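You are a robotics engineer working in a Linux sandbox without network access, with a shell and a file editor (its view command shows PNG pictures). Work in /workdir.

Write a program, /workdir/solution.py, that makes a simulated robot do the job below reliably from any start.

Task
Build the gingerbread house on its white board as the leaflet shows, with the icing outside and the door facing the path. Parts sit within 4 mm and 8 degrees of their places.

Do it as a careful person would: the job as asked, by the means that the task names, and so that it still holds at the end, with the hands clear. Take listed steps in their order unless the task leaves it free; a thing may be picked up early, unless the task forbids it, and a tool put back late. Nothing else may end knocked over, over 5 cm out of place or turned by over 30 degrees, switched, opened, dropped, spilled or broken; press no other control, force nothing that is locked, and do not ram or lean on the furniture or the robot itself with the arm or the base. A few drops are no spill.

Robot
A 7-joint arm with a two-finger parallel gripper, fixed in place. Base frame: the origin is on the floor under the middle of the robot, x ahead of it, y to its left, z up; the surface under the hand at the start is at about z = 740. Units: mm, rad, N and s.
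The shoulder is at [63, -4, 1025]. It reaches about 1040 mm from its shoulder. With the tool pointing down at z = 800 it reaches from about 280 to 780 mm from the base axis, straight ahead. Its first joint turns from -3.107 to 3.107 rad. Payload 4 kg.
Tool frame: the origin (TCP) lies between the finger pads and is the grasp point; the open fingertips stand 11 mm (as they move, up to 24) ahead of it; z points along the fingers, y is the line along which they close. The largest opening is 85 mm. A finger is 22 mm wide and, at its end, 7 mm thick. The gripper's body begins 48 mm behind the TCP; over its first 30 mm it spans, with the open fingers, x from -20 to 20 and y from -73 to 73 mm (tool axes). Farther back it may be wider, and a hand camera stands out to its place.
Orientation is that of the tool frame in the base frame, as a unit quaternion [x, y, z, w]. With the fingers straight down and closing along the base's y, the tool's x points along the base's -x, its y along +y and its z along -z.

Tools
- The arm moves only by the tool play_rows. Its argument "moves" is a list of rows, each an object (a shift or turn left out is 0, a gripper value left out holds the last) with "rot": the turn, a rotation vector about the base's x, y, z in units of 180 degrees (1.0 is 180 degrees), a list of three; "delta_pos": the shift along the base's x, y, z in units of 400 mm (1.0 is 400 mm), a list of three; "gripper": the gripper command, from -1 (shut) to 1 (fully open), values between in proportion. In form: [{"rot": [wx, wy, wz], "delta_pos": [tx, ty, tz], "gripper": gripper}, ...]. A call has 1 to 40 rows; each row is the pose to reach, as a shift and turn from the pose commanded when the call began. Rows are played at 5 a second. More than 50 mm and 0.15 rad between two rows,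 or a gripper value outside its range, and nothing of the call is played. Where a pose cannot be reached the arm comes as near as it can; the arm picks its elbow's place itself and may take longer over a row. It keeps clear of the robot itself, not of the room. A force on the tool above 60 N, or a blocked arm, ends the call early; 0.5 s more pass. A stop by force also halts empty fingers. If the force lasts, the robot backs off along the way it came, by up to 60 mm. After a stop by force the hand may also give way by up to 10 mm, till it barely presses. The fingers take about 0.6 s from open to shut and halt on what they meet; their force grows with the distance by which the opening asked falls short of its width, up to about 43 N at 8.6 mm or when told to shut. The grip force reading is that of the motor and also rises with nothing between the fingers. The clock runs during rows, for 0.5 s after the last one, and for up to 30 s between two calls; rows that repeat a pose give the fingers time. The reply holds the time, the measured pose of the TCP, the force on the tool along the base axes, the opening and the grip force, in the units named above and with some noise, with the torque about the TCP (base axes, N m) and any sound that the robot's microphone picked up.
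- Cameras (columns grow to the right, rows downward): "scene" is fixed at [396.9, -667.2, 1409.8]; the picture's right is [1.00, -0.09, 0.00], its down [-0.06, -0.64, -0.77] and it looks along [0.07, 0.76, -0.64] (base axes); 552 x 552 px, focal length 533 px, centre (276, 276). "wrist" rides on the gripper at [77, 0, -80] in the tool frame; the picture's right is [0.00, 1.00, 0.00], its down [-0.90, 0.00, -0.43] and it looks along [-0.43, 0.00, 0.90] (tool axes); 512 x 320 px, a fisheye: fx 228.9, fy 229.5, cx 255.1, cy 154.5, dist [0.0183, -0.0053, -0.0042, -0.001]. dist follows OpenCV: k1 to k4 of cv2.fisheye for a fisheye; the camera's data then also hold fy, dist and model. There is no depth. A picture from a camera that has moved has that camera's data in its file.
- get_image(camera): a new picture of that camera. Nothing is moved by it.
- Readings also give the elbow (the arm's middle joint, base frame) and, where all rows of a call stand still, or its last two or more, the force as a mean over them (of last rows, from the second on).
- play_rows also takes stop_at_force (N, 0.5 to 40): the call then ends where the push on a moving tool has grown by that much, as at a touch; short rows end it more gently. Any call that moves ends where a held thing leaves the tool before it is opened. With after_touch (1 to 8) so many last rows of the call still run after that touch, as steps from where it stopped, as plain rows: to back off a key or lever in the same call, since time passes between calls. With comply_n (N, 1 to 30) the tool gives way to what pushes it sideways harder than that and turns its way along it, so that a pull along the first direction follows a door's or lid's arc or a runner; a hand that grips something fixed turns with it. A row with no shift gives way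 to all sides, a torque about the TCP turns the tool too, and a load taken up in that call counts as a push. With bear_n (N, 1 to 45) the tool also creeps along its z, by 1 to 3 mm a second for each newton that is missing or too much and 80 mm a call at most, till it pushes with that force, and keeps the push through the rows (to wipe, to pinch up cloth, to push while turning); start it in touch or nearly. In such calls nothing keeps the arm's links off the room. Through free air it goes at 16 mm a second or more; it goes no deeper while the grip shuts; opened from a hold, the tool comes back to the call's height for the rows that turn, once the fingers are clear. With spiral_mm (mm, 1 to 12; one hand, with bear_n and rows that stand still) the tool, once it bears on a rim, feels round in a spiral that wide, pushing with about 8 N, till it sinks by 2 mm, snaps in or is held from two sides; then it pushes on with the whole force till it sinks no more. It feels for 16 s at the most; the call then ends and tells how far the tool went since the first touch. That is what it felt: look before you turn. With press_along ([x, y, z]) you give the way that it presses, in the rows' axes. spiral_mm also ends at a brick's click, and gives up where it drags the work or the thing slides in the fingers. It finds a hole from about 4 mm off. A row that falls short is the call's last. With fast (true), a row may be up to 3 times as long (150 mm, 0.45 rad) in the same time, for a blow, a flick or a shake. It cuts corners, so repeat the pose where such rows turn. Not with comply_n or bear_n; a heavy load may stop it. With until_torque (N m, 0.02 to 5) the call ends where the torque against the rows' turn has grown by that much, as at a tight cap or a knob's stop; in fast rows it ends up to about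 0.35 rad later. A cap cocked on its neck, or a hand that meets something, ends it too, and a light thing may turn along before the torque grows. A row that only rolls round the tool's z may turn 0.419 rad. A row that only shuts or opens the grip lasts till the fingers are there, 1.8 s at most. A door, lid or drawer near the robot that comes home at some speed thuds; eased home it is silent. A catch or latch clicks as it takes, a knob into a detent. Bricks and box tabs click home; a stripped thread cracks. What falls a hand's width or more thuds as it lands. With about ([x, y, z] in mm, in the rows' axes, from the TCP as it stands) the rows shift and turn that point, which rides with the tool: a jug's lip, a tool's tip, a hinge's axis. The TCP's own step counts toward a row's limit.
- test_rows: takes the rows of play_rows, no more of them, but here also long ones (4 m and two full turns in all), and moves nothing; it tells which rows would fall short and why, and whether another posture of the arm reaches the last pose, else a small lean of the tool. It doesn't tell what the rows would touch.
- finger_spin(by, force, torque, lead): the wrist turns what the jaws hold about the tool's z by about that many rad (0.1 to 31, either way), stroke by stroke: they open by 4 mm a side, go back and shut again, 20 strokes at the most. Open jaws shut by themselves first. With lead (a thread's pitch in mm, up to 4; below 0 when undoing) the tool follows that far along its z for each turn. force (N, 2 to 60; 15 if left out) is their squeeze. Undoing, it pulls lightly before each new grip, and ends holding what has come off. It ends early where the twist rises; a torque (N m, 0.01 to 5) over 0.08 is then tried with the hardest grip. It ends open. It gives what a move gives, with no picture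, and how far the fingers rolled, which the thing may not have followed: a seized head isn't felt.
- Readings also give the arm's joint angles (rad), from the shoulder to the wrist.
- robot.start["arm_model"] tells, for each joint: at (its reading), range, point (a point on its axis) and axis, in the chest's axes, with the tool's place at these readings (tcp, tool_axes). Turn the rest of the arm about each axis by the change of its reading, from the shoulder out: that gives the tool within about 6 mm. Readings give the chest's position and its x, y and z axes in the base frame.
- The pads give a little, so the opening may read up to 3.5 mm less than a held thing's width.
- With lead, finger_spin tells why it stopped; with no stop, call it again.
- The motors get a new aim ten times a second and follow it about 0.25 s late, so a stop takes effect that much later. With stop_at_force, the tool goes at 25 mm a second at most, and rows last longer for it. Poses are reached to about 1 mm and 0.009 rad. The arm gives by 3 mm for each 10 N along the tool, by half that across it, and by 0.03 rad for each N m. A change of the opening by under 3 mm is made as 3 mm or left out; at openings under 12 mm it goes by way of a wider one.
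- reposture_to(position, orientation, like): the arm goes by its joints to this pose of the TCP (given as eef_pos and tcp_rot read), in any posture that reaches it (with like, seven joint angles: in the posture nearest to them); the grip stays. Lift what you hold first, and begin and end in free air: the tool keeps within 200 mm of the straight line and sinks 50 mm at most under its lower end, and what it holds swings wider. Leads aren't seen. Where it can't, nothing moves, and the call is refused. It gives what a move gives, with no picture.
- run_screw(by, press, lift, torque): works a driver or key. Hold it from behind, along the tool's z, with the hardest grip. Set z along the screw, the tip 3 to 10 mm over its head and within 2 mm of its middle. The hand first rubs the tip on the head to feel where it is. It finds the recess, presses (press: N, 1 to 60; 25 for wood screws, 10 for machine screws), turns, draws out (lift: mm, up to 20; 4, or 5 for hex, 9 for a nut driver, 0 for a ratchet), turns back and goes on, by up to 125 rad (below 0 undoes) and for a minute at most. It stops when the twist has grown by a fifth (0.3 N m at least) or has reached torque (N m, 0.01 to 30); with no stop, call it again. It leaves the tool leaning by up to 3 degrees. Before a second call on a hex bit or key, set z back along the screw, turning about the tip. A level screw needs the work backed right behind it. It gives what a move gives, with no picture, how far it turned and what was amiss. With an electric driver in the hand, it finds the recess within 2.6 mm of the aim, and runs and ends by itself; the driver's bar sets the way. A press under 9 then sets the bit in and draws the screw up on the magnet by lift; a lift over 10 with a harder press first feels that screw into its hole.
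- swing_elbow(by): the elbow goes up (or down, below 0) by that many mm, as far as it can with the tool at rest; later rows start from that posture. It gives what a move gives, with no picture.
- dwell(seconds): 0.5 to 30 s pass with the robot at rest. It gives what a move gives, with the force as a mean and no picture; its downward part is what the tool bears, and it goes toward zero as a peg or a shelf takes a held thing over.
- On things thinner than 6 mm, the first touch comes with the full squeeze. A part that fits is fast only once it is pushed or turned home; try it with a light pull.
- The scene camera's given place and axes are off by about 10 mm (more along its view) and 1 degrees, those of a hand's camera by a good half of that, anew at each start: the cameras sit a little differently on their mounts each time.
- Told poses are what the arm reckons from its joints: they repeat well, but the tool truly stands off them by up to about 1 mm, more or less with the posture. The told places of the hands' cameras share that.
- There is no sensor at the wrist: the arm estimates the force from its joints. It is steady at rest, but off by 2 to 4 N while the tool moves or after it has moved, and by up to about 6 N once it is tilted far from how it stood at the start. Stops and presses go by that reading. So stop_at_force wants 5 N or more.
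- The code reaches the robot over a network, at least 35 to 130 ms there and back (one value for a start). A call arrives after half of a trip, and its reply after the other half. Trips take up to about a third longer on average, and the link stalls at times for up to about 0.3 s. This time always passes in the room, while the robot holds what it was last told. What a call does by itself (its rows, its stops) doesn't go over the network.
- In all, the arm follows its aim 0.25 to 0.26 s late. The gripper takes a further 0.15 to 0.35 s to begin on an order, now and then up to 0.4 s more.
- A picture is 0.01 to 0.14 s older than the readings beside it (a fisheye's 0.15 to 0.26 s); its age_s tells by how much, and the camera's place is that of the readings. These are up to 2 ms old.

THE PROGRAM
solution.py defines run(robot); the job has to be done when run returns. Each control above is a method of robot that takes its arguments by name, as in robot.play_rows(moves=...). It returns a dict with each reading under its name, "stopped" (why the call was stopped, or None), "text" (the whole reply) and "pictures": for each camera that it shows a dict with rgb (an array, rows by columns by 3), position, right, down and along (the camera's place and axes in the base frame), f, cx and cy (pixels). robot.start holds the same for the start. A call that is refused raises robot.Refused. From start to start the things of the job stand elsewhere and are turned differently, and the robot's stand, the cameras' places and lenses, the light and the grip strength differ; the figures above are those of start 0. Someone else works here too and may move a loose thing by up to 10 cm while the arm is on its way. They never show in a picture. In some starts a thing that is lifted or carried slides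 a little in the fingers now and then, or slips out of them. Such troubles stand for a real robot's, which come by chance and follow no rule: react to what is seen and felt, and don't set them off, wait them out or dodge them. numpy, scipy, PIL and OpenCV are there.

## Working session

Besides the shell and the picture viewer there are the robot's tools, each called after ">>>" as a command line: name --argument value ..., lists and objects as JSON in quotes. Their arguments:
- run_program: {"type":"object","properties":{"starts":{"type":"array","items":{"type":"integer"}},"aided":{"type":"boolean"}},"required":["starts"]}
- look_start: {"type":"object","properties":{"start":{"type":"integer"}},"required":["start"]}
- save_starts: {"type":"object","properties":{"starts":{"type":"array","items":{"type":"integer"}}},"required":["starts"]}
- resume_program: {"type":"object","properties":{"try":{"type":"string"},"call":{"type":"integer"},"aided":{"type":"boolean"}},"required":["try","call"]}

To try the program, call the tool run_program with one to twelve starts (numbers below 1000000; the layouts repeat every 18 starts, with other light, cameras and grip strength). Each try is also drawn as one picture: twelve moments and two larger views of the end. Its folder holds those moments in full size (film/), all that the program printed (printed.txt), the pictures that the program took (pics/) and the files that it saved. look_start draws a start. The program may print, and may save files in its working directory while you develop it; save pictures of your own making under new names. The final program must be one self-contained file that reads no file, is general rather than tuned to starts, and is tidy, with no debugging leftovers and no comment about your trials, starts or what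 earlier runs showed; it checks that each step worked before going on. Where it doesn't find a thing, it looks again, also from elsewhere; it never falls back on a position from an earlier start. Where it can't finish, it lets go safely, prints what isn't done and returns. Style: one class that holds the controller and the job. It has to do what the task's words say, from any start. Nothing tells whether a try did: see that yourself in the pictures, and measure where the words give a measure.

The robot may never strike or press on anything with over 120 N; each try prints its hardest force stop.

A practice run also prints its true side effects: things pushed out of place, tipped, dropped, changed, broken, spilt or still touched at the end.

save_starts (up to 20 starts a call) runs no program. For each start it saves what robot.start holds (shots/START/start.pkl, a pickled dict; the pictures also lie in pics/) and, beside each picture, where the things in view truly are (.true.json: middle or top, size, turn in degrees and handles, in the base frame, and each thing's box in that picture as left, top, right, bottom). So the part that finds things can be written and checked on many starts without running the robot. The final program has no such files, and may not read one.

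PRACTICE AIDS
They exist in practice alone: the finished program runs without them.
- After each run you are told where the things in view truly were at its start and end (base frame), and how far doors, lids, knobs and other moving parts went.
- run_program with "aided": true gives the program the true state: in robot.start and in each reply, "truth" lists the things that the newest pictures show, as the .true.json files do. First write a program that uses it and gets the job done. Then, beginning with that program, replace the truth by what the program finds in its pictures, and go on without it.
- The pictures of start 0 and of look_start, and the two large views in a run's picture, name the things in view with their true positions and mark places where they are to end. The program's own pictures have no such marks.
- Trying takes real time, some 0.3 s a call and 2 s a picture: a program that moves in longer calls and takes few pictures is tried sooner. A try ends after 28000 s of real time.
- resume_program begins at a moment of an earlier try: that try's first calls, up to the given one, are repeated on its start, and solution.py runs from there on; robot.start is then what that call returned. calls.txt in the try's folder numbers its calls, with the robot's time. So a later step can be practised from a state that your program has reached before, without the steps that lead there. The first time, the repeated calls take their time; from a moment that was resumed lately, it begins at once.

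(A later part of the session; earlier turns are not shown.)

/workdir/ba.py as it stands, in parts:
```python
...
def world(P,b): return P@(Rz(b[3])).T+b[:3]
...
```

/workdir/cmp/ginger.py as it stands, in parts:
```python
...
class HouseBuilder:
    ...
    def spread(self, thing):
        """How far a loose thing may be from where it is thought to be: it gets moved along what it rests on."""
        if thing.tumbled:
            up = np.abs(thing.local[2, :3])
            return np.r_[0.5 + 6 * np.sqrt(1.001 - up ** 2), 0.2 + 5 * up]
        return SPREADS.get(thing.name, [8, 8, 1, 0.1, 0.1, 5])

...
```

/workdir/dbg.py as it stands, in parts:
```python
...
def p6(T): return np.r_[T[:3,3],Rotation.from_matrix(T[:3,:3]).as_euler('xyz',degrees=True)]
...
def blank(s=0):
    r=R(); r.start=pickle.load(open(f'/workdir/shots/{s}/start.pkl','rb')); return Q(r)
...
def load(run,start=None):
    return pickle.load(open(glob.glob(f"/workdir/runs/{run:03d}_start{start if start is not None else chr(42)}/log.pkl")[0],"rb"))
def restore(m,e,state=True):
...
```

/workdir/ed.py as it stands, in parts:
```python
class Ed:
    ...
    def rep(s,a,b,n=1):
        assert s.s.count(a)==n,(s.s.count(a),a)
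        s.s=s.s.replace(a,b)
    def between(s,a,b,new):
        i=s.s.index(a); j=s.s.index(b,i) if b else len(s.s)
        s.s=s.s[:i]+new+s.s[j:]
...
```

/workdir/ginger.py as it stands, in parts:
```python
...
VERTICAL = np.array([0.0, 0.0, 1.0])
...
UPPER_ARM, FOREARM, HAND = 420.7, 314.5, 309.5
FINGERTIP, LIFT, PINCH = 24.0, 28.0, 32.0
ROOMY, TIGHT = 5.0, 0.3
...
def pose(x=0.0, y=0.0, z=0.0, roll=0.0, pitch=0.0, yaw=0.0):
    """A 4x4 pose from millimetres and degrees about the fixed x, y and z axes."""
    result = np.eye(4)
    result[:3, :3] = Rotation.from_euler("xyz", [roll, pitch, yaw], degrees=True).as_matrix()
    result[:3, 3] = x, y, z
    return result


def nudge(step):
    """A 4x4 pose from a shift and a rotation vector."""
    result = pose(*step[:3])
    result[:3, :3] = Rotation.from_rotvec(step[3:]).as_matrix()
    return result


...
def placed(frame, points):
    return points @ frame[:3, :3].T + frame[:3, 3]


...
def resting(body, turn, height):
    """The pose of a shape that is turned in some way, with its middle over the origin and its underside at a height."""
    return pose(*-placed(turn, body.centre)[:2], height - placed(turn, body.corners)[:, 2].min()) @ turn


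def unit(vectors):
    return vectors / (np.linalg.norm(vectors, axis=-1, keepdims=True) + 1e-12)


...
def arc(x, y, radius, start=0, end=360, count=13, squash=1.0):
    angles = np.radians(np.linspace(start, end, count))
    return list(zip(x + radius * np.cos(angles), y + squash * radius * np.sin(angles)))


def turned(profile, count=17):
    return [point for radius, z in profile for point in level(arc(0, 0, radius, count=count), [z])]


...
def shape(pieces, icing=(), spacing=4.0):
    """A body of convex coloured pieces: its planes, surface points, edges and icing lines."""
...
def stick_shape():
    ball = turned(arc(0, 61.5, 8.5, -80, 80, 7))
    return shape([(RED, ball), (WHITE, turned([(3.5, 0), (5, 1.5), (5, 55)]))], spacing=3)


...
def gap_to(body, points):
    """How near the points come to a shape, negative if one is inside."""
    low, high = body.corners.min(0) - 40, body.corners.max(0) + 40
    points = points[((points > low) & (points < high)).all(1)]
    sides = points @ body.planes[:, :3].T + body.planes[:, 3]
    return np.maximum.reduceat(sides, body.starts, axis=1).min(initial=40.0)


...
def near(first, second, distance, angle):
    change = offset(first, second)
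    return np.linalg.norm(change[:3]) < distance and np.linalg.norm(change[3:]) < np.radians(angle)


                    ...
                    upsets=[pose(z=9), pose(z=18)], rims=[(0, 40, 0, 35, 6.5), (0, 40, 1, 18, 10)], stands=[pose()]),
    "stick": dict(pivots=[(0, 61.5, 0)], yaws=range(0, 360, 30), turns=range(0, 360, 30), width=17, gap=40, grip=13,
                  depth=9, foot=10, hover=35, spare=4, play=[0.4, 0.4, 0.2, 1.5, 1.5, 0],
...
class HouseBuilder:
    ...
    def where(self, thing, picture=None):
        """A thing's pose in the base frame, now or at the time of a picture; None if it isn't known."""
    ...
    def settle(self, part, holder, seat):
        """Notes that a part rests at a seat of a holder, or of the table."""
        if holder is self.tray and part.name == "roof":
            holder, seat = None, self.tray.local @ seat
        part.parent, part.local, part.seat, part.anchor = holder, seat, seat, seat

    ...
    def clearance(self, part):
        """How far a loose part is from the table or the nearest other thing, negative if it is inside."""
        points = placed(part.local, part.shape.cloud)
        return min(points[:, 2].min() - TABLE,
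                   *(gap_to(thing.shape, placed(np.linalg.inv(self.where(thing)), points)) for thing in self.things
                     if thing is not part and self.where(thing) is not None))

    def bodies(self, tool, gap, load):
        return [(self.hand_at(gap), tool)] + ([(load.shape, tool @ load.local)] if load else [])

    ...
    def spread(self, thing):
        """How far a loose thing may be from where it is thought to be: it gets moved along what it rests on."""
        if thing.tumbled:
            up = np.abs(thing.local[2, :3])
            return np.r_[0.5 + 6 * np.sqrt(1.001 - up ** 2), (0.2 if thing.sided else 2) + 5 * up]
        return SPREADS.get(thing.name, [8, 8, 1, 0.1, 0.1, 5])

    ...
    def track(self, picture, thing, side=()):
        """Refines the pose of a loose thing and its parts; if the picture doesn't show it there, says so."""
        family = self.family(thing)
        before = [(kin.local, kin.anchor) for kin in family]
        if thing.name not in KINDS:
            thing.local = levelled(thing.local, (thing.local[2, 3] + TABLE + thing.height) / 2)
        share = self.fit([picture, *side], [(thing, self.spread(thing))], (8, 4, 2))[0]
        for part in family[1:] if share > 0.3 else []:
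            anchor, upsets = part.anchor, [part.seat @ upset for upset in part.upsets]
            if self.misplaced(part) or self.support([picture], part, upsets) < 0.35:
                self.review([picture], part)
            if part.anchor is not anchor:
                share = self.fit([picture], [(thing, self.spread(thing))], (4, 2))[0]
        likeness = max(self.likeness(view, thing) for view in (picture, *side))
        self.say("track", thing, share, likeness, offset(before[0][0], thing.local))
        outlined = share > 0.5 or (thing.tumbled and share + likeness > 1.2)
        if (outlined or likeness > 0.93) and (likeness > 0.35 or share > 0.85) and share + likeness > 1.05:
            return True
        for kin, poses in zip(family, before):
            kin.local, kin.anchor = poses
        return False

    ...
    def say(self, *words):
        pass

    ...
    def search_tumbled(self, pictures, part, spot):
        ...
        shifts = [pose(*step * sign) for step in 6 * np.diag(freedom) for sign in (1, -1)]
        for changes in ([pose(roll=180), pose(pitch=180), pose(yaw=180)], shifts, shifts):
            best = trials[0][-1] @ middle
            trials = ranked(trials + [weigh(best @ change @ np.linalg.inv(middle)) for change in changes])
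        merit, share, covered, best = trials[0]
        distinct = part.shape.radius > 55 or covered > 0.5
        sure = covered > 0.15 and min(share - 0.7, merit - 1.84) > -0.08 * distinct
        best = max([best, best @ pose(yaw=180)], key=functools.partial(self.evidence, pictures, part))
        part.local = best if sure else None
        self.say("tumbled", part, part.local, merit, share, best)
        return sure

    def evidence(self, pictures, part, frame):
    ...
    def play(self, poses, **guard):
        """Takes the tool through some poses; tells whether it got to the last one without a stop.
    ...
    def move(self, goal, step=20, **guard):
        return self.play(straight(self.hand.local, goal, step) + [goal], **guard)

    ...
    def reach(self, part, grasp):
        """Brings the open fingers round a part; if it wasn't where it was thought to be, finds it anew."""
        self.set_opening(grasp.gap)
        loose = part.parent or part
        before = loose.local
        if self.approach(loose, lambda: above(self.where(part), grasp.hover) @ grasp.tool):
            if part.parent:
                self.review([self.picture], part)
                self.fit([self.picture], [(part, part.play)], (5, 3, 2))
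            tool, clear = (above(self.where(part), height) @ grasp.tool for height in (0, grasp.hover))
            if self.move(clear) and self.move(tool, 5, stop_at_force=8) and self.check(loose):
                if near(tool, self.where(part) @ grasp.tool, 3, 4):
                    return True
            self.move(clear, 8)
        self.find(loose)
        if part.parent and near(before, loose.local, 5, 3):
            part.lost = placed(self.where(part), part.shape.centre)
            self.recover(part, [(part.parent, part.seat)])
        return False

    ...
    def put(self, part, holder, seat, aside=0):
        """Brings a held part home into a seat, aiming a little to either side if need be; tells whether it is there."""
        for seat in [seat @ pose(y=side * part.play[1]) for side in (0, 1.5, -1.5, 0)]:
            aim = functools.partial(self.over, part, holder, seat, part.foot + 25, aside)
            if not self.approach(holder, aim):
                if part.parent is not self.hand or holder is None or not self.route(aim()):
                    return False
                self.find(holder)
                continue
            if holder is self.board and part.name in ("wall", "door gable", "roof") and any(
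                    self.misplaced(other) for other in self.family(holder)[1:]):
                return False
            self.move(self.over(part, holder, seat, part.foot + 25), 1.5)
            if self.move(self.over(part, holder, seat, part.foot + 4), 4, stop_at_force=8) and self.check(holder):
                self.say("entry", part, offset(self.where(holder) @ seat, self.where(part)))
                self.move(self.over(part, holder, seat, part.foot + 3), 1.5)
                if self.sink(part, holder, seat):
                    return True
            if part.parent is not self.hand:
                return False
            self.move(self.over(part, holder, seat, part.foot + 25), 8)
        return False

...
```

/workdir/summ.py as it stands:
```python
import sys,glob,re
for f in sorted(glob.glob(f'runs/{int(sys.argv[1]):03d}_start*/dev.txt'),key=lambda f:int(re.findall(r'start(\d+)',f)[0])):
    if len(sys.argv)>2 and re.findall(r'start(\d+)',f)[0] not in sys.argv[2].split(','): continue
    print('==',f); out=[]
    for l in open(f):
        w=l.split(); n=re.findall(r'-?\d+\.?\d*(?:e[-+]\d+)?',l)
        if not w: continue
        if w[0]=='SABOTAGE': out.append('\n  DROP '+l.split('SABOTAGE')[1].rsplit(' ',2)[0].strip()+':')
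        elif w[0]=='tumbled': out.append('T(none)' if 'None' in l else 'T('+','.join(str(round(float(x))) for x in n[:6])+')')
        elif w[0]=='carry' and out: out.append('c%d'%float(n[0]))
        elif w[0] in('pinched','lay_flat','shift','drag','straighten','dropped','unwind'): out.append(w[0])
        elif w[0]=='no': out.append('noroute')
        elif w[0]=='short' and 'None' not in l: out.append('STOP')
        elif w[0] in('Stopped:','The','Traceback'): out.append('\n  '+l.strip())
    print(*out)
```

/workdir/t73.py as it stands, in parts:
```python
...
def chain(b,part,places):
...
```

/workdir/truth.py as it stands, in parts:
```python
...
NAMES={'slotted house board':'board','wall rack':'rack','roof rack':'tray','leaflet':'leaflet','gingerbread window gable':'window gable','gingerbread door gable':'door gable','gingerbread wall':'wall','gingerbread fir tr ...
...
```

```bash
cd /workdir && cp ginger.py old/ginger_v20.py && cat ed.py && cat > e80.py <<'EOF'
from ed import Ed
with Ed() as e:
    e.rep('''                if near(tool, self.where(part) @ grasp.tool, 3, 4):
                    return True
''','''                better = self.where(part) @ grasp.tool
                if near(tool, better, 3, 4) or (part.tumbled and near(tool, better, 8, 8)
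                                                and self.move(better, 2, stop_at_force=8)):
                    return True
''')
    e.rep('''    def bodies(self, tool, gap, load):
''','''    def bed(self, stick):
        """Lets a lying stick down on what is beneath it; pictures hardly tell how high its white shaft is."""
        before, across = stick.local, unit(np.cross(stick.local[:3, 2], VERTICAL))
        ball = pose(*placed(before, stick.shape.corners[:, 2].max() * VERTICAL - 8.5 * VERTICAL))
        frames = [pose(z=height) @ ball @ nudge(np.r_[0, 0, 0, across * np.radians(turn)]) @ np.linalg.inv(ball) @ before
                  for height, turn in itertools.product(np.arange(-3, 3.1, 0.75), range(-12, 13))]
        for stick.local in sorted(frames, key=lambda frame: placed(frame, stick.shape.centre)[2]):
            if self.clearance(stick) > -0.4:
                break
        if abs(self.clearance(stick)) > 0.5 or abs(before[2, 2]) > 0.6:
            stick.local = before
        self.say("bed", stick, before, stick.local)

    def bodies(self, tool, gap, load):
''')
    e.rep('''(0.2 if thing.sided else 2) + 5 * up]''','''0.2 + 5 * up]''')
    e.rep('''        if (outlined or likeness > 0.93) and (likeness > 0.35 or share > 0.85) and share + likeness > 1.05:
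            return True
''','''        if (outlined or likeness > 0.93) and (likeness > 0.35 or share > 0.85) and share + likeness > 1.05:
            if thing.name == "stick":
                self.bed(thing)
            return True
''')
    e.rep('''        part.local = best if sure else None
''','''        part.local = best if sure else None
        if sure and part.name == "stick":
            self.bed(part)
''')
EOF
python e80.py && cat > t83.py <<'EOF'
from dbg import *
import time
for run,start,i in ((61,6,46),):
    L=load(run,start); m=blank(0); p=restore(m,L[i])
    for t in m.parts:
        if t.name=='stick' and t.parent is None and t.local is not None:
            t.tumbled=True; t0=time.time(); m.bed(t); print(time.time()-t0); m.track(p,t)
    print([ (t['name'],t['centre'],t['tilt']) for t in L[i]['truth'] if 'stick' in NAMES.get(t['name'],'')])
EOF
python t83.py; for s in 0 4 15; do python summ.py 61 $s; done
```

```text
class Ed:
    def __init__(s,f='ginger.py'): s.f=f; s.s=open(f).read()
    def rep(s,a,b,n=1):
        assert s.s.count(a)==n,(s.s.count(a),a)
        s.s=s.s.replace(a,b)
    def between(s,a,b,new):
        i=s.s.index(a); j=s.s.index(b,i) if b else len(s.s)
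        s.s=s.s[:i]+new+s.s[j:]
    def __enter__(s): return s
    def __exit__(s,t,*a):
        if t is None: open(s.f,'w').write(s.s)
   bed stick [ 697.84 -357.42  753.95  -96.34    0.52  129.55] [ 698.04 -357.26  744.75  -86.34    0.52  129.64]
0.10893607139587402
   track stick 0.95 0.95 [-1.69  0.17  0.08 -0.    1.98 -0.  ]
   bed stick [ 699.05 -358.62  744.61  -86.37    0.64  127.66] [ 699.05 -358.62  744.61  -86.37    0.64  127.66]
[('peppermint stick', [568.0, -36.0, 785.0], 0), ('peppermint stick', [672.0, -380.0, 747.0], 87)]
== runs/061_start0/dev.txt

  DROP stick: dropped T(588,69,762,-2,2,40) c0 c0 
  DROP stick: dropped T(664,-111,766,-105,6,-23) c70 c80 
  Stopped: enough.
== runs/061_start4/dev.txt

  DROP stick: dropped c0 c5 
  DROP stick: dropped T(727,-238,748,-91,0,-28) c82 c83 
  Stopped: enough.
== runs/061_start15/dev.txt

  DROP stick: dropped T(744,-174,760,80,2,-85) c81 T(743,-174,760,-79,6,97) c86 T(743,-174,761,-80,6,97) c86 T(744,-174,760,-80,6,97) c86 T(744,-175,760,-80,6,97) c86 T(743,-175,760,80,2,-85) c81 T(744,-175,760,79,-6,-83) c86 T(743,-174,760,-80,6,97) c86 T(744,-174,760,80,-6,-84) c86 T(743,-174,760,-79,6,97) c86 T(744,-174,760,80,-6,-83) c86 T(743,-174,760,-79,6,97) c86 T(743,-174,760,-79,6,97) c86 c9 
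  DROP stick: dropped 
  Stopped: the stick doesn't get to its place.
```

```bash
cd /workdir && cat > e81.py <<'EOF'
from ed import Ed
with Ed() as e:
    e.between('''    def bed(self, stick):''','''    def bodies(self, tool''','''    def bed(self, stick):
        """Lets a lying stick down on what is beneath it; pictures hardly tell how high its white shaft is."""
        before, axis, ball = stick.local, stick.local[:3, 2], placed(stick.local, BALL * VERTICAL)
        tilt, yaw = np.degrees([np.arccos(axis[2]), np.arctan2(axis[0], -axis[1])])
        frames = [pose(*ball + height * VERTICAL, roll=tilt + turn, yaw=yaw) @ pose(z=-BALL)
                  for height, turn in itertools.product(np.arange(-3, 3.1, 0.75), range(-12, 13))]
        for frame in sorted(frames, key=lambda frame: placed(frame, stick.shape.centre)[2]):
            stick.local = frame
            if self.clearance(stick) > -0.4:
                break
        if abs(self.clearance(stick)) > 0.5 or tilt < 53:
            stick.local = before
        self.say("bed", stick, before, stick.local)

''')
    e.rep("FINGERTIP, LIFT, PINCH = 24.0, 28.0, 32.0","FINGERTIP, LIFT, PINCH, BALL = 24.0, 28.0, 32.0, 61.5")
    e.rep("turned(arc(0, 61.5, 8.5, -80, 80, 7))","turned(arc(0, BALL, 8.5, -80, 80, 7))")
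    e.rep("dict(pivots=[(0, 61.5, 0)], yaws=range(0, 360, 30), turns","dict(pivots=[(0, BALL, 0)], yaws=range(0, 360, 30), turns")
    e.rep('''        for seat in [seat @ pose(y=side * part.play[1]) for side in (0, 1.5, -1.5, 0)]:
''','''        doubt = 2 if part.grasp.rim and not part.sided else 1.5 * part.play[1]
        for seat in [seat @ pose(y=side * doubt) for side in (0, 1, -1, 0)]:
''')
EOF
python e81.py && python t83.py; cat solution.py; cat sabotage.json
```

```text
   bed stick [ 697.84 -357.42  753.95  -96.34    0.52  129.55] [ 698.04 -357.26  744.73   86.34    0.    -50.39]
0.07735037803649902
   track stick 0.95 0.95 [ 1.7  -0.16  0.08  0.   -1.99 -0.  ]
   bed stick [ 699.05 -358.63  744.57   86.35   -0.13  -52.37] [ 699.05 -358.63  744.57   86.35    0.    -52.38]
[('peppermint stick', [568.0, -36.0, 785.0], 0), ('peppermint stick', [672.0, -380.0, 747.0], 87)]
import sys
sys.path.insert(0,'/workdir')
from dev import run
{"kinds":["stick"],"fly":9,"steps":["stick"],"until":"stick"}
```

>>> run_program --starts '[1,2,6,7,9,11,13,15]' --aided true

```text
start 1: the program ran to its end; ended at 603 s after 252 calls; force stops 0; side effects: none; picture: runs/062_start1/film.png
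truly, at the start (base frame, mm): slotted house board middle [508.0, 170.0, 750.0], turned 103.0 degrees; gingerbread window gable middle [663.0, 454.0, 807.0], turned -84.0 degrees; gingerbread door gable middle [603.0, 448.0, 807.0], turned -84.0 degrees; gingerbread wall middle [544.0, 441.0, 783.0], turned -84.0 degrees; gingerbread roof middle [584.0, -200.0, 768.0], turned 86.0 degrees; gingerbread fir tree middle [420.0, 471.0, 784.0], turned -84.0 degrees; peppermint stick middle [669.0, -60.0, 781.0], turned -87.0 degrees; gingerbread wall middle [484.0, 435.0, 783.0], turned -84.0 degrees; gingerbread roof middle [439.0, -169.0, 768.0], turned -165.0 degrees; gingerbread fir tree middle [429.0, 387.0, 784.0], turned -84.0 degrees; peppermint stick middle [675.0, -180.0, 781.0], turned -87.0 degrees; gingerbread chimney middle [815.0, -86.0, 767.0], turned -42.0 degrees; roof rack middle [547.0, -127.0, 748.0], turned -87.0 degrees
truly, at the end (base frame, mm): slotted house board middle [508.0, 170.0, 750.0], turned 103.0 degrees; gingerbread window gable middle [663.0, 454.0, 807.0], turned -84.0 degrees; gingerbread door gable middle [603.0, 448.0, 807.0], turned -84.0 degrees; gingerbread wall middle [544.0, 441.0, 783.0], turned -84.0 degrees; gingerbread roof middle [584.0, -200.0, 768.0], turned 86.0 degrees; gingerbread fir tree middle [420.0, 471.0, 784.0], turned -84.0 degrees; peppermint stick middle [578.0, 223.0, 785.0], turned -92.0 degrees; gingerbread wall middle [484.0, 435.0, 783.0], turned -84.0 degrees; gingerbread roof middle [439.0, -169.0, 768.0], turned -165.0 degrees; gingerbread fir tree middle [429.0, 387.0, 784.0], turned -84.0 degrees; peppermint stick middle [594.0, 153.0, 785.0], turned -60.0 degrees; gingerbread chimney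 middle [815.0, -86.0, 767.0], turned -42.0 degrees; wall rack middle [544.0, 441.0, 748.0], turned -84.0 degrees; leaflet middle [891.0, 215.0, 873.0], turned -86.0 degrees; roof rack middle [547.0, -127.0, 748.0], turned -87.0 degrees
Stopped: enough. Not done: window gable, door gable, wall, wall, tree, tree, roof, roof, chimney.

start 2: the program ran to its end; ended at 176 s after 48 calls; force stops 0; side effects: none; picture: runs/062_start2/film.png
truly, at the start (base frame, mm): slotted house board middle [604.0, 119.0, 750.0], turned -74.0 degrees; gingerbread window gable middle [613.0, 439.0, 807.0], turned -76.0 degrees; gingerbread door gable middle [555.0, 425.0, 807.0], turned -76.0 degrees; gingerbread wall middle [497.0, 410.0, 783.0], turned -76.0 degrees; gingerbread roof middle [552.0, -197.0, 768.0], turned 78.0 degrees; gingerbread fir tree middle [370.0, 422.0, 784.0], turned -76.0 degrees; peppermint stick middle [642.0, -143.0, 781.0], turned -88.0 degrees; gingerbread wall middle [439.0, 396.0, 783.0], turned -76.0 degrees; gingerbread roof middle [374.0, -163.0, 768.0], turned -103.0 degrees; gingerbread fir tree middle [391.0, 341.0, 784.0], turned -76.0 degrees; peppermint stick middle [646.0, -263.0, 781.0], turned -88.0 degrees; gingerbread chimney middle [706.0, -93.0, 767.0], turned -179.0 degrees; wall rack middle [497.0, 410.0, 748.0], turned -76.0 degrees
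truly, at the end (base frame, mm): slotted house board middle [604.0, 119.0, 750.0], turned -74.0 degrees; gingerbread window gable middle [613.0, 439.0, 807.0], turned -76.0 degrees; gingerbread door gable middle [555.0, 425.0, 807.0], turned -76.0 degrees; gingerbread wall middle [497.0, 410.0, 783.0], turned -76.0 degrees; gingerbread roof middle [552.0, -197.0, 768.0], turned 78.0 degrees; gingerbread fir tree middle [370.0, 422.0, 784.0], turned -76.0 degrees; peppermint stick middle [642.0, -143.0, 781.0], turned -88.0 degrees; gingerbread wall middle [439.0, 396.0, 783.0], turned -76.0 degrees; gingerbread roof middle [374.0, -163.0, 768.0], turned -103.0 degrees; gingerbread fir tree middle [391.0, 341.0, 784.0], turned -76.0 degrees; peppermint stick middle [679.0, -77.0, 747.0], turned 146.0 degrees; gingerbread chimney middle [706.0, -93.0, 767.0], turned -179.0 degrees; roof rack middle [519.0, -207.0, 748.0], turned -88.0 degrees; leaflet middle [859.0, 131.0, 873.0], turned -90.0 degrees
Stopped: the arm can't take the stick to its place. Not done: window gable, door gable, wall, wall, tree, tree, roof, roof, chimney, stick, stick.

start 6: the program ran to its end; ended at 269 s after 124 calls; force stops 0; side effects: none; picture: runs/062_start6/film.png
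truly, at the start (base frame, mm): slotted house board middle [508.0, 28.0, 750.0], turned 19.0 degrees; gingerbread window gable middle [639.0, 370.0, 807.0], turned -79.0 degrees; gingerbread door gable middle [580.0, 358.0, 807.0], turned -79.0 degrees; gingerbread wall middle [521.0, 346.0, 783.0], turned -79.0 degrees; gingerbread roof middle [573.0, -258.0, 768.0], turned -87.0 degrees; gingerbread fir tree middle [395.0, 364.0, 784.0], turned -79.0 degrees; peppermint stick middle [655.0, -193.0, 781.0], turned -87.0 degrees; gingerbread wall middle [462.0, 335.0, 783.0], turned -79.0 degrees; gingerbread roof middle [427.0, -283.0, 768.0], turned -27.0 degrees; gingerbread fir tree middle [412.0, 282.0, 784.0], turned -79.0 degrees; peppermint stick middle [662.0, -313.0, 781.0], turned -87.0 degrees; gingerbread chimney middle [781.0, -188.0, 767.0], turned -11.0 degrees; roof rack middle [533.0, -260.0, 748.0], turned -87.0 degrees
truly, at the end (base frame, mm): slotted house board middle [508.0, 28.0, 750.0], turned 19.0 degrees; gingerbread window gable middle [639.0, 370.0, 807.0], turned -79.0 degrees; gingerbread door gable middle [580.0, 358.0, 807.0], turned -79.0 degrees; gingerbread wall middle [521.0, 346.0, 783.0], turned -79.0 degrees; gingerbread roof middle [573.0, -258.0, 768.0], turned -87.0 degrees; gingerbread fir tree middle [395.0, 364.0, 784.0], turned -79.0 degrees; peppermint stick middle [569.0, -35.0, 785.0], turned -69.0 degrees; gingerbread wall middle [462.0, 335.0, 783.0], turned -79.0 degrees; gingerbread roof middle [427.0, -283.0, 768.0], turned -27.0 degrees; gingerbread fir tree middle [412.0, 282.0, 784.0], turned -79.0 degrees; peppermint stick middle [500.0, -59.0, 785.0], turned -69.0 degrees; gingerbread chimney middle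 [781.0, -188.0, 767.0], turned -11.0 degrees; roof rack middle [533.0, -260.0, 748.0], turned -87.0 degrees
Stopped: enough. Not done: window gable, door gable, wall, wall, tree, tree, roof, roof, chimney.

start 7: the program ran to its end; ended at 161 s after 44 calls; force stops 0; side effects: none; picture: runs/062_start7/film.png
truly, at the start (base frame, mm): slotted house board middle [537.0, 122.0, 750.0], turned -7.0 degrees; gingerbread window gable middle [662.0, 362.0, 807.0], turned -89.0 degrees; gingerbread door gable middle [602.0, 360.0, 807.0], turned -89.0 degrees; gingerbread wall middle [542.0, 359.0, 783.0], turned -89.0 degrees; gingerbread roof middle [585.0, -116.0, 768.0], turned -93.0 degrees; gingerbread fir tree middle [421.0, 398.0, 784.0], turned -89.0 degrees; peppermint stick middle [673.0, -62.0, 781.0], turned -93.0 degrees; gingerbread wall middle [482.0, 358.0, 783.0], turned -89.0 degrees; gingerbread roof middle [460.0, -109.0, 768.0], turned -93.0 degrees; gingerbread fir tree middle [423.0, 314.0, 784.0], turned -89.0 degrees; peppermint stick middle [666.0, -182.0, 781.0], turned -93.0 degrees; gingerbread chimney middle [725.0, -120.0, 767.0], turned 119.0 degrees; roof rack middle [545.0, -114.0, 748.0], turned -93.0 degrees
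truly, at the end (base frame, mm): slotted house board middle [537.0, 122.0, 750.0], turned -7.0 degrees; gingerbread window gable middle [662.0, 362.0, 807.0], turned -89.0 degrees; gingerbread door gable middle [602.0, 360.0, 807.0], turned -89.0 degrees; gingerbread wall middle [542.0, 359.0, 783.0], turned -89.0 degrees; gingerbread roof middle [585.0, -116.0, 768.0], turned -93.0 degrees; gingerbread fir tree middle [421.0, 398.0, 784.0], turned -89.0 degrees; peppermint stick middle [673.0, -62.0, 781.0], turned -93.0 degrees; gingerbread wall middle [482.0, 358.0, 783.0], turned -89.0 degrees; gingerbread roof middle [460.0, -109.0, 768.0], turned -93.0 degrees; gingerbread fir tree middle [423.0, 314.0, 784.0], turned -89.0 degrees; peppermint stick middle [654.0, -57.0, 763.0], turned -29.0 degrees; gingerbread chimney middle [725.0, -120.0, 767.0], turned 119.0 degrees; roof rack middle [545.0, -114.0, 748.0], turned -93.0 degrees
Stopped: the arm can't take the stick to its place. Not done: window gable, door gable, wall, wall, tree, tree, roof, roof, chimney, stick, stick.

start 9: the program ran to its end; ended at 407 s after 154 calls; force stops 0; side effects: none; picture: runs/062_start9/film.png
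truly, at the start (base frame, mm): slotted house board middle [659.0, 48.0, 750.0], turned -13.0 degrees; gingerbread window gable middle [731.0, 280.0, 807.0], turned -90.0 degrees; gingerbread door gable middle [671.0, 280.0, 807.0], turned -90.0 degrees; gingerbread wall middle [611.0, 280.0, 783.0], turned -90.0 degrees; gingerbread roof middle [653.0, -213.0, 768.0], turned -93.0 degrees; gingerbread fir tree middle [491.0, 323.0, 784.0], turned -90.0 degrees; peppermint stick middle [741.0, -157.0, 781.0], turned -93.0 degrees; gingerbread wall middle [551.0, 281.0, 783.0], turned -90.0 degrees; gingerbread roof middle [510.0, -240.0, 768.0], turned 86.0 degrees; gingerbread fir tree middle [491.0, 239.0, 784.0], turned -90.0 degrees; peppermint stick middle [735.0, -277.0, 781.0], turned -93.0 degrees; gingerbread chimney middle [885.0, -223.0, 767.0], turned -138.0 degrees; wall rack middle [611.0, 280.0, 748.0], turned -90.0 degrees
truly, at the end (base frame, mm): slotted house board middle [659.0, 48.0, 750.0], turned -13.0 degrees; gingerbread window gable middle [731.0, 280.0, 807.0], turned -90.0 degrees; gingerbread door gable middle [671.0, 280.0, 807.0], turned -90.0 degrees; gingerbread wall middle [611.0, 280.0, 783.0], turned -90.0 degrees; gingerbread roof middle [653.0, -213.0, 768.0], turned -93.0 degrees; gingerbread fir tree middle [491.0, 323.0, 784.0], turned -90.0 degrees; peppermint stick middle [678.0, -38.0, 785.0], turned -87.0 degrees; gingerbread wall middle [551.0, 281.0, 783.0], turned -90.0 degrees; gingerbread roof middle [509.0, -240.0, 768.0], turned 86.0 degrees; gingerbread fir tree middle [491.0, 239.0, 784.0], turned -90.0 degrees; peppermint stick middle [798.0, -272.0, 747.0], turned -24.0 degrees; gingerbread chimney middle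 [885.0, -223.0, 767.0], turned -138.0 degrees; roof rack middle [613.0, -211.0, 748.0], turned -93.0 degrees
Stopped: the arm can't take the stick to its place. Not done: window gable, door gable, wall, wall, tree, tree, roof, roof, chimney, stick.

start 11: the program ran to its end; ended at 930 s after 268 calls; force stops 0; side effects: none; picture: runs/062_start11/film.png
truly, at the start (base frame, mm): slotted house board middle [509.0, 105.0, 750.0], turned 105.0 degrees; gingerbread window gable middle [633.0, 403.0, 807.0], turned -95.0 degrees; gingerbread door gable middle [573.0, 408.0, 807.0], turned -95.0 degrees; gingerbread wall middle [513.0, 413.0, 783.0], turned -95.0 degrees; gingerbread roof middle [523.0, -257.0, 768.0], turned -81.0 degrees; gingerbread fir tree middle [398.0, 466.0, 784.0], turned -95.0 degrees; peppermint stick middle [612.0, -122.0, 781.0], turned -83.0 degrees; gingerbread wall middle [454.0, 419.0, 783.0], turned -95.0 degrees; gingerbread roof middle [391.0, -254.0, 768.0], turned -55.0 degrees; gingerbread fir tree middle [390.0, 382.0, 784.0], turned -95.0 degrees; peppermint stick middle [628.0, -241.0, 781.0], turned -83.0 degrees; gingerbread chimney middle [702.0, -145.0, 767.0], turned 5.0 degrees; roof rack middle [496.0, -197.0, 748.0], turned -83.0 degrees; leaflet middle [829.0, 201.0, 873.0], turned -95.0 degrees; wall rack middle [513.0, 413.0, 748.0], turned -95.0 degrees
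truly, at the end (base frame, mm): slotted house board middle [509.0, 105.0, 750.0], turned 105.0 degrees; gingerbread window gable middle [633.0, 403.0, 807.0], turned -95.0 degrees; gingerbread door gable middle [573.0, 408.0, 807.0], turned -95.0 degrees; gingerbread wall middle [513.0, 413.0, 783.0], turned -95.0 degrees; gingerbread roof middle [527.0, -241.0, 768.0], turned -76.0 degrees; gingerbread fir tree middle [398.0, 466.0, 784.0], turned -95.0 degrees; peppermint stick middle [577.0, 160.0, 785.0], turned -54.0 degrees; gingerbread wall middle [454.0, 419.0, 783.0], turned -95.0 degrees; gingerbread roof middle [396.0, -248.0, 768.0], turned -51.0 degrees; gingerbread fir tree middle [390.0, 382.0, 784.0], turned -95.0 degrees; peppermint stick middle [595.0, 91.0, 785.0], turned 119.0 degrees; gingerbread chimney middle [702.0, -145.0, 767.0], turned 5.0 degrees; leaflet middle [829.0, 201.0, 873.0], turned -95.0 degrees; wall rack middle [513.0, 413.0, 748.0], turned -95.0 degrees; roof rack middle [495.0, -184.0, 748.0], turned -78.0 degrees
Stopped: enough. Not done: window gable, door gable, wall, wall, tree, tree, roof, roof, chimney.

start 13: the program ran to its end; ended at 1143 s after 428 calls; force stops 0; side effects: none; picture: runs/062_start13/film.png
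truly, at the start (base frame, mm): slotted house board middle [586.0, 123.0, 750.0], turned -9.0 degrees; gingerbread window gable middle [594.0, 368.0, 807.0], turned -88.0 degrees; gingerbread door gable middle [534.0, 366.0, 807.0], turned -88.0 degrees; gingerbread wall middle [474.0, 364.0, 783.0], turned -88.0 degrees; gingerbread roof middle [561.0, -144.0, 768.0], turned -98.0 degrees; gingerbread fir tree middle [353.0, 402.0, 784.0], turned -88.0 degrees; peppermint stick middle [653.0, -95.0, 781.0], turned -98.0 degrees; gingerbread wall middle [414.0, 362.0, 783.0], turned -88.0 degrees; gingerbread roof middle [420.0, -112.0, 768.0], turned 6.0 degrees; gingerbread fir tree middle [356.0, 318.0, 784.0], turned -88.0 degrees; peppermint stick middle [637.0, -214.0, 781.0], turned -98.0 degrees; gingerbread chimney middle [766.0, -171.0, 767.0], turned 125.0 degrees; roof rack middle [521.0, -139.0, 748.0], turned -98.0 degrees; wall rack middle [474.0, 364.0, 748.0], turned -88.0 degrees
truly, at the end (base frame, mm): slotted house board middle [586.0, 123.0, 750.0], turned -9.0 degrees; gingerbread window gable middle [594.0, 368.0, 807.0], turned -88.0 degrees; gingerbread door gable middle [534.0, 366.0, 807.0], turned -88.0 degrees; gingerbread wall middle [474.0, 364.0, 783.0], turned -88.0 degrees; gingerbread roof middle [561.0, -144.0, 768.0], turned -97.0 degrees; gingerbread fir tree middle [353.0, 402.0, 784.0], turned -88.0 degrees; peppermint stick middle [537.0, 50.0, 785.0], turned -173.0 degrees; gingerbread wall middle [414.0, 362.0, 783.0], turned -88.0 degrees; gingerbread roof middle [420.0, -112.0, 768.0], turned 6.0 degrees; gingerbread fir tree middle [356.0, 318.0, 784.0], turned -88.0 degrees; peppermint stick middle [611.0,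 41.0, 785.0], turned -176.0 degrees; gingerbread chimney middle [766.0, -171.0, 767.0], turned 125.0 degrees; roof rack middle [521.0, -138.0, 748.0], turned -97.0 degrees; leaflet middle [854.0, 109.0, 873.0], turned -92.0 degrees; wall rack middle [474.0, 364.0, 748.0], turned -88.0 degrees
Stopped: enough. Not done: window gable, door gable, wall, wall, tree, tree, roof, roof, chimney.

start 15: the program ran to its end; ended at 212 s after 52 calls; force stops 0; side effects: none; picture: runs/062_start15/film.png
truly, at the start (base frame, mm): slotted house board middle [654.0, -10.0, 750.0], turned -3.0 degrees; gingerbread window gable middle [714.0, 239.0, 807.0], turned -117.0 degrees; gingerbread door gable middle [661.0, 266.0, 807.0], turned -117.0 degrees; gingerbread wall middle [607.0, 292.0, 783.0], turned -117.0 degrees; gingerbread roof middle [655.0, -230.0, 768.0], turned -91.0 degrees; gingerbread fir tree middle [519.0, 384.0, 784.0], turned -117.0 degrees; peppermint stick middle [741.0, -172.0, 781.0], turned -91.0 degrees; gingerbread wall middle [553.0, 319.0, 783.0], turned -117.0 degrees; gingerbread roof middle [498.0, -293.0, 768.0], turned 55.0 degrees; gingerbread fir tree middle [481.0, 309.0, 784.0], turned -117.0 degrees; peppermint stick middle [738.0, -292.0, 781.0], turned -91.0 degrees; gingerbread chimney middle [833.0, -188.0, 767.0], turned 59.0 degrees; wall rack middle [607.0, 292.0, 748.0], turned -117.0 degrees
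truly, at the end (base frame, mm): slotted house board middle [654.0, -10.0, 750.0], turned -3.0 degrees; gingerbread window gable middle [714.0, 239.0, 807.0], turned -117.0 degrees; gingerbread door gable middle [661.0, 266.0, 807.0], turned -117.0 degrees; gingerbread wall middle [607.0, 292.0, 783.0], turned -117.0 degrees; gingerbread roof middle [655.0, -230.0, 768.0], turned -91.0 degrees; gingerbread fir tree middle [519.0, 384.0, 784.0], turned -117.0 degrees; peppermint stick middle [652.0, -132.0, 747.0], turned -107.0 degrees; gingerbread wall middle [553.0, 319.0, 783.0], turned -117.0 degrees; gingerbread roof middle [498.0, -293.0, 768.0], turned 55.0 degrees; gingerbread fir tree middle [481.0, 309.0, 784.0], turned -117.0 degrees; peppermint stick middle [738.0, -292.0, 781.0], turned -91.0 degrees; gingerbread chimney middle [833.0, -188.0, 767.0], turned 59.0 degrees; roof rack middle [615.0, -229.0, 748.0], turned -91.0 degrees; leaflet middle [950.0, 70.0, 873.0], turned -90.0 degrees
Stopped: the arm can't take the stick to its place. Not done: window gable, door gable, wall, wall, tree, tree, roof, roof, chimney, stick, stick.
```

```bash
cd /workdir && python summ.py 62 && for s in 2 7 9 15; do echo "== $s"; grep -E "tumbled|bed|TRUTH stick" runs/062_start$s/dev.txt | tail -4 | cut -c1-200; done
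```

```text
== runs/062_start1/dev.txt

  DROP stick: dropped T(680,-46,756,-1,0,-152) c0 c0 
  DROP stick: dropped T(661,25,742,6,-13,-110) c0 STOP STOP STOP T(603,267,745,87,0,45) c77 c80 
  Stopped: enough.
== runs/062_start2/dev.txt

  DROP stick: dropped T(663,-108,745,87,0,150) 
  Stopped: the arm can't take the stick to its place.
== runs/062_start6/dev.txt

  DROP stick: dropped c0 c1 
  DROP stick: dropped c1 
  Stopped: enough.
== runs/062_start7/dev.txt

  DROP stick: dropped T(640,-88,760,87,0,154) 
  Stopped: the arm can't take the stick to its place.
== runs/062_start9/dev.txt

  DROP stick: dropped T(735,-121,745,87,0,111) c78 c79 c6 
  DROP stick: dropped T(786,-302,745,87,0,155) 
  Stopped: the arm can't take the stick to its place.
== runs/062_start11/dev.txt

  DROP stick: dropped T(645,-177,762,103,0,152) drag T(644,-176,762,103,0,152) drag T(629,-164,767,108,0,132) drag T(628,-163,766,106,0,134) drag T(629,-162,767,107,0,135) drag T(621,-138,767,108,0,117) drag T(619,-133,768,108,0,117) drag T(618,-130,767,108,0,115) drag T(616,-123,769,109,0,115) c71 c79 c0 
  DROP stick: dropped c0 
  Stopped: enough.
== runs/062_start13/dev.txt

  DROP stick: dropped T(638,-216,770,110,0,61) c72 c80 c0 
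  DROP stick: dropped T(606,58,766,54,18,-35) c0 dropped T(578,-22,744,64,0,163) c77 c81 T(544,56,766,87,0,-123) c82 STOP STOP T(548,63,766,87,0,-111) c89 STOP unwind dropped T(542,33,774,94,0,-140) c87 STOP T(564,73,766,87,0,-97) c71 c80 
  Stopped: enough.
== runs/062_start15/dev.txt

  DROP stick: dropped T(none) T(687,-136,747,89,0,-94) 
  Stopped: the arm can't take the stick to its place.
== 2
     TRUTH stick [642.0, -143.0, 781.0] -88.0 0 mine-true [ 4.7 -2.3  0.4]
     TRUTH stick [679.0, -77.0, 747.0] 146.0 87 mine-true [-32.3 -68.3  34.4]
   bed stick [ 662.71 -107.6   746.97  -88.8    -0.    -29.7 ] [ 662.75 -107.53  744.83   86.8     0.    150.3 ]
   tumbled stick [ 662.75 -107.53  744.83   86.8     0.    150.3 ] 2.26 0.98 [ 662.71 -107.6   746.97  -88.8    -0.    -29.7 ]
== 7
     TRUTH stick [654.0, -57.0, 763.0] -29.0 87 mine-true [20.2 -4.7 17. ]
     TRUTH stick [654.0, -57.0, 763.0] -29.0 87 mine-true [20.2 -4.7 17. ]
   bed stick [639.53 -87.78 761.84 -89.01   4.12 -26.03] [639.57 -87.71 760.44  87.01   0.   153.9 ]
   tumbled stick [639.57 -87.71 760.44  87.01   0.   153.9 ] 2.24 0.97 [639.53 -87.78 761.84 -89.01   4.12 -26.03]
== 9
     TRUTH stick [798.0, -272.0, 747.0] -24.0 87 mine-true [-120.3  236.1   37.4]
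     TRUTH stick [798.0, -272.0, 747.0] -24.0 87 mine-true [-120.3  236.1   37.4]
   bed stick [ 785.83 -302.4   748.21  -90.96    0.36  -24.77] [ 785.86 -302.33  745.42   86.96    0.    155.23]
   tumbled stick [ 785.86 -302.33  745.42   86.96    0.    155.23] 2.21 0.92 [ 785.83 -302.4   748.21  -90.96    0.36  -24.77]
== 15
     TRUTH stick [652.0, -132.0, 747.0] -107.0 87 mine-true [  87.  -161.3   34.6]
     TRUTH stick [652.0, -132.0, 747.0] -107.0 87 mine-true [  87.  -161.3   34.6]
   bed stick [ 687.26 -136.49  747.41   88.66   -0.03  -94.15] [ 687.26 -136.49  747.41   88.66   -0.03  -94.15]
   tumbled stick [ 687.26 -136.49  747.41   88.66   -0.03  -94.15] 1.89 0.69 [ 687.26 -136.49  747.41   88.66   -0.03  -94.15]
```

```bash
cd /workdir && cat addcase.py; cat t73.py; ls fallen | wc -l
```

```text
# addcase.py RUN START first_case_number : saves each rummage group of a run as a case
from dbg import *
import os
def add(run,start,n,idx,k,spot,true=None):
    L=load(run,start); pickle.dump(dict(k=k,spot=np.array(spot,float),groups=[[L[i] for i in idx]],true=true),open(f'fallen/{n}.pkl','wb'))
from t69 import *
EXTRA={22:[564,402,766,-38,1,-83],39:[627,-45,778,-133,0,-5],54:[451,60,764,-178,-9,-39],56:[450,155,800,123,0,-99],58:[586,-16,797,130,0,-10],102:[636,-44,779,-127,0,0]}
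def st(i):
    d=pickle.load(open(f'fallen/{i}.pkl','rb')); b=blank(0); b.say=lambda *a:None
    e=d['groups'][-1][-1]; restore(b,e); part=b.things[d['k']]; part.parent=None; part.tumbled=True
    part.local=pose(*EXTRA[i]) if i in EXTRA else d['true']
    b.origins={k:(None if h is None else b.things[h],l) for k,(h,l) in e['state'][6].items()}
    step=[s for s in STEPS if s[0]==part.name][0]
    taken=[p.seat[:3,3] for p in b.parts if p.parent is b.board and p.name==part.name]
    return b,part,[p for p in step[1] if not any(np.allclose(p[:3,3],t) for t in taken)]
def chain(b,part,places):
    out=[]
    def carry(part,grasp,holder,seat,aside=0):
        out.append(getattr(holder,'name','table')+('^' if grasp.entry is not None else '*' if grasp.rim else '')+'%d'%grasp.price)
        b.settle(part,holder,seat@pose(yaw=part.turns[grasp.target]))
    def shift(holder,part,place):
        if holder is None or getattr(holder,'shifted',True) or not b.shifts(holder,part,place) or not any(o.parent is holder and o.name in("wall","door gable","window gable") for o in b.parts): return False
        holder.local=b.shifts(holder,part,place)[0]; holder.shifted=True; out.append('shift '+holder.name); return True
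    def pinch_up(part,pinch): b.p=pinch; return True
    def set_down(part,landing):
        f=landing@np.linalg.inv(b.p.tool); low=placed(f,part.shape.corners)[:,2].min(); c=placed(f,part.shape.centre)
        n=b.p.edge[:3,2]; w=f[:3,:3]@n; R=Rotation.align_vectors([[0,0,np.sign(w[2])]],[w])[0].as_matrix(); T=np.eye(4); T[:3,:3]=R@f[:3,:3]
        part.local=pose(*c[:2])@resting(part.shape,T,low); out.append('flat'+str(c[:2].round()))
    def slide(way):
        d=(way[-1]-way[1])[:2,3]; d-=10*unit(d); out.append('drag%s'%d.round()); part.local=pose(*d)@part.local
    b.carry,b.shift,b.pinch_up,b.set_down,b.rummage,b.slide=carry,shift,pinch_up,set_down,lambda *a:None,slide; t=time.time()
    try:
        for _ in range(6):
            b.install(part,min(places,key=lambda p:getattr(b.plan(part,b.targets(part,b.board,p)),'price',500)),0)
            if part.parent is b.board: break
        ok='ok' if part.parent is b.board else 'loop'
    except RuntimeError: ok='stuck'
    return ok,out,'%.0fs'%(time.time()-t)
if __name__=='__main__':
  for i in eval(sys.argv[1]):
    b,part,places=st(i); print(i,part.name,p6(part.local).round().astype(int),*chain(b,part,places),flush=True)
113
```

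```bash
cd /workdir && cat > t84.py <<'EOF'
from t73 import *
def built(s,name,seed):
    """World with all earlier steps done and one part of this kind lying somewhere on its way."""
    rng=np.random.default_rng(seed); b=world(s); b.say=lambda *a:None
    for n,places,_ in STEPS:
        kind=[p for p in b.parts if p.name==n]
        for p in kind: b.origins[p.number]=(p.parent,p.seat) if p.parent else (b.tray,np.linalg.inv(b.tray.local)@p.local) if n=='roof' else (None,p.local)
        if n==name: break
        for p,pl in zip(kind,places): b.settle(p,b.board,pl)
    rng.shuffle(kind); places=[places[k] for k in rng.permutation(len(places))]; part=kind[0]
    if len(kind)>1 and rng.random()<.5: b.settle(kind[1],b.board,places[1]); places=places[:1]
    a=b.where(part)[:3,3]; z=(b.board.local@places[0])[:3,3]; part.parent=None; part.tumbled=True
    for _ in range(300):
        u=rng.choice([0,0,rng.random(),1]); c=a+(z-a)*u+rng.normal(0,40,3); yaw=rng.uniform(0,360)
        roll=86.7 if name=='stick' else rng.choice([90,-90])
        for h in (TABLE+20,TABLE+16,TABLE):
            part.local=pose(c[0],c[1],yaw=yaw)@resting(part.shape,pose(roll=roll),h+.05)
            if b.clearance(part)<-.4: continue
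            if h==TABLE: return b,part,places
            H=[t for t in b.holders if abs(t.local[2,3]-h)<1 and gap_to(t.shape,placed(np.linalg.inv(t.local),placed(part.local,part.shape.centre[None])*[1,1,0]+[0,0,h-6]))<-5]
            if H: return b,part,places
if __name__=='__main__':
    name=sys.argv[1]; res=[]
    for seed in eval(sys.argv[2]):
        b,part,places=built(seed%18,name,seed); P=p6(part.local).round().astype(int); r=chain(b,part,places); res.append(r[0])
        if r[0]!='ok' or len(sys.argv)>3: print(seed,P,*r,flush=True)
    print({k:res.count(k) for k in set(res)})
EOF
(timeout 550 python t84.py stick "range(0,90)" > o1.txt &  timeout 550 python t84.py tree "range(0,60)" > o2.txt; wait); cat o1.txt o2.txt
```

```text
(no output)
```

```bash
cd /workdir; timeout 100 python -u t84.py stick "range(0,4)" v; echo rc $?; uptime; ps aux --sort=-%cpu | head -5 | cut -c1-150
```

```text
rc 124
 08:59:08 up  2:13,  0 users,  load average: 2.27, 2.74, 1.90
USER       PID %CPU %MEM    VSZ   RSS TTY      STAT START   TIME COMMAND
root       432  0.7  0.0      0     0 ?        I    06:45   1:00 [kdamond.0]
root         1  0.6  0.3  65404 12988 ?        S<Ll 06:45   0:51 /process_api --firecracker-init --addr 0.0.0.0:2024 --max-ws-buffer-size 32768 --bloc
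root        43  0.0  0.0      0     0 ?        SN   06:45   0:02 [khugepaged]
```

```bash
cd /workdir && cat t69.py | head -30; timeout 40 python -u -c "
import faulthandler,sys; faulthandler.dump_traceback_later(20)
from t84 import *
b,p,pl=built(0,'stick',0); print(p6(p.local)); print(chain(b,p,pl))" 2>&1 | tail -20 | cut -c1-160
```

```text
from dbg import *
import time,os
def prep(d,gi,b):
    g=d['groups'][gi]; restore(b,g[-1]); part=b.things[d['k']]
    pics=[restore(b,e,False) for e in g]; part.parent=part.local=None; part.tumbled=True
    if g[-1]['camera']=='scene':
        eye=b.eyes['scene']
        for spread,reaches in (([2,2,2,.1,.1,.1],(3,2)),([10,10,15,1,1,1],(24,14,8,4,2,2))):
            if b.fit(pics[-1:],[(eye,spread)],reaches)[0]>.62: break
            eye.local=np.eye(4)
        else: pics.pop()
    return part,pics
def err(part,T,true):
    if true is None: return 'nolabel'
    c=part.shape.centre; d=np.linalg.norm(placed(T,c)-placed(true,c)); a=np.degrees(np.linalg.norm(offset(true,T)[3:]))
    if part.name=='stick': a=np.degrees(np.arccos(min(T[:3,2]@true[:3,2],1)))
    return ('ok ' if d<5 and a<8 else 'DIFF ')+'%.0f %.0f'%(d,a)
if __name__=='__main__':
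  for i in eval(sys.argv[1]):
    if not os.path.exists(f'fallen/{i}.pkl'): continue
    d=pickle.load(open(f'fallen/{i}.pkl','rb')); b=blank(0); out={}
    b.say=lambda *w:out.__setitem__(w[0],w); t=time.time()
    part,pics=prep(d,0,b); sure=b.search_tumbled(pics,part,d['spot']); _,_,_,merit,share,T=out['tumbled']
    part.local=None; tr=[b.traces(p,part) for p in pics]
    cov=[cv2.remap(m,project(p,placed(T,part.shape.tinted))[None].astype(np.float32),None,1).mean() for m,p in zip(tr,pics)]
    print(i,part.name[:6],'SURE' if sure else 'no','%.2f %.2f'%(merit,share),np.round(cov,1),err(part,T,d['true']),p6(T).round().astype(int) if 'ok' not in err(part,T,d['true']) else '','%.0fs'%(time.time()-t),flush=True)
[647.16 -52.05 761.    86.7    0.   -97.38]
Timeout (0:00:20)!
Thread 0x00007fea896d1780 (most recent call first):
  File "/workdir/ginger.py", line 276 in gap_to
  File "/workdir/ginger.py", line 569 in room
  File "/workdir/ginger.py", line 1311 in <genexpr>
  File "/workdir/ginger.py", line 1311 in plan
  File "/workdir/ginger.py", line 1627 in relay
  File "/workdir/ginger.py", line 1724 in install
  File "/workdir/t73.py", line 29 in chain
  File "<string>", line 4 in <module>
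```

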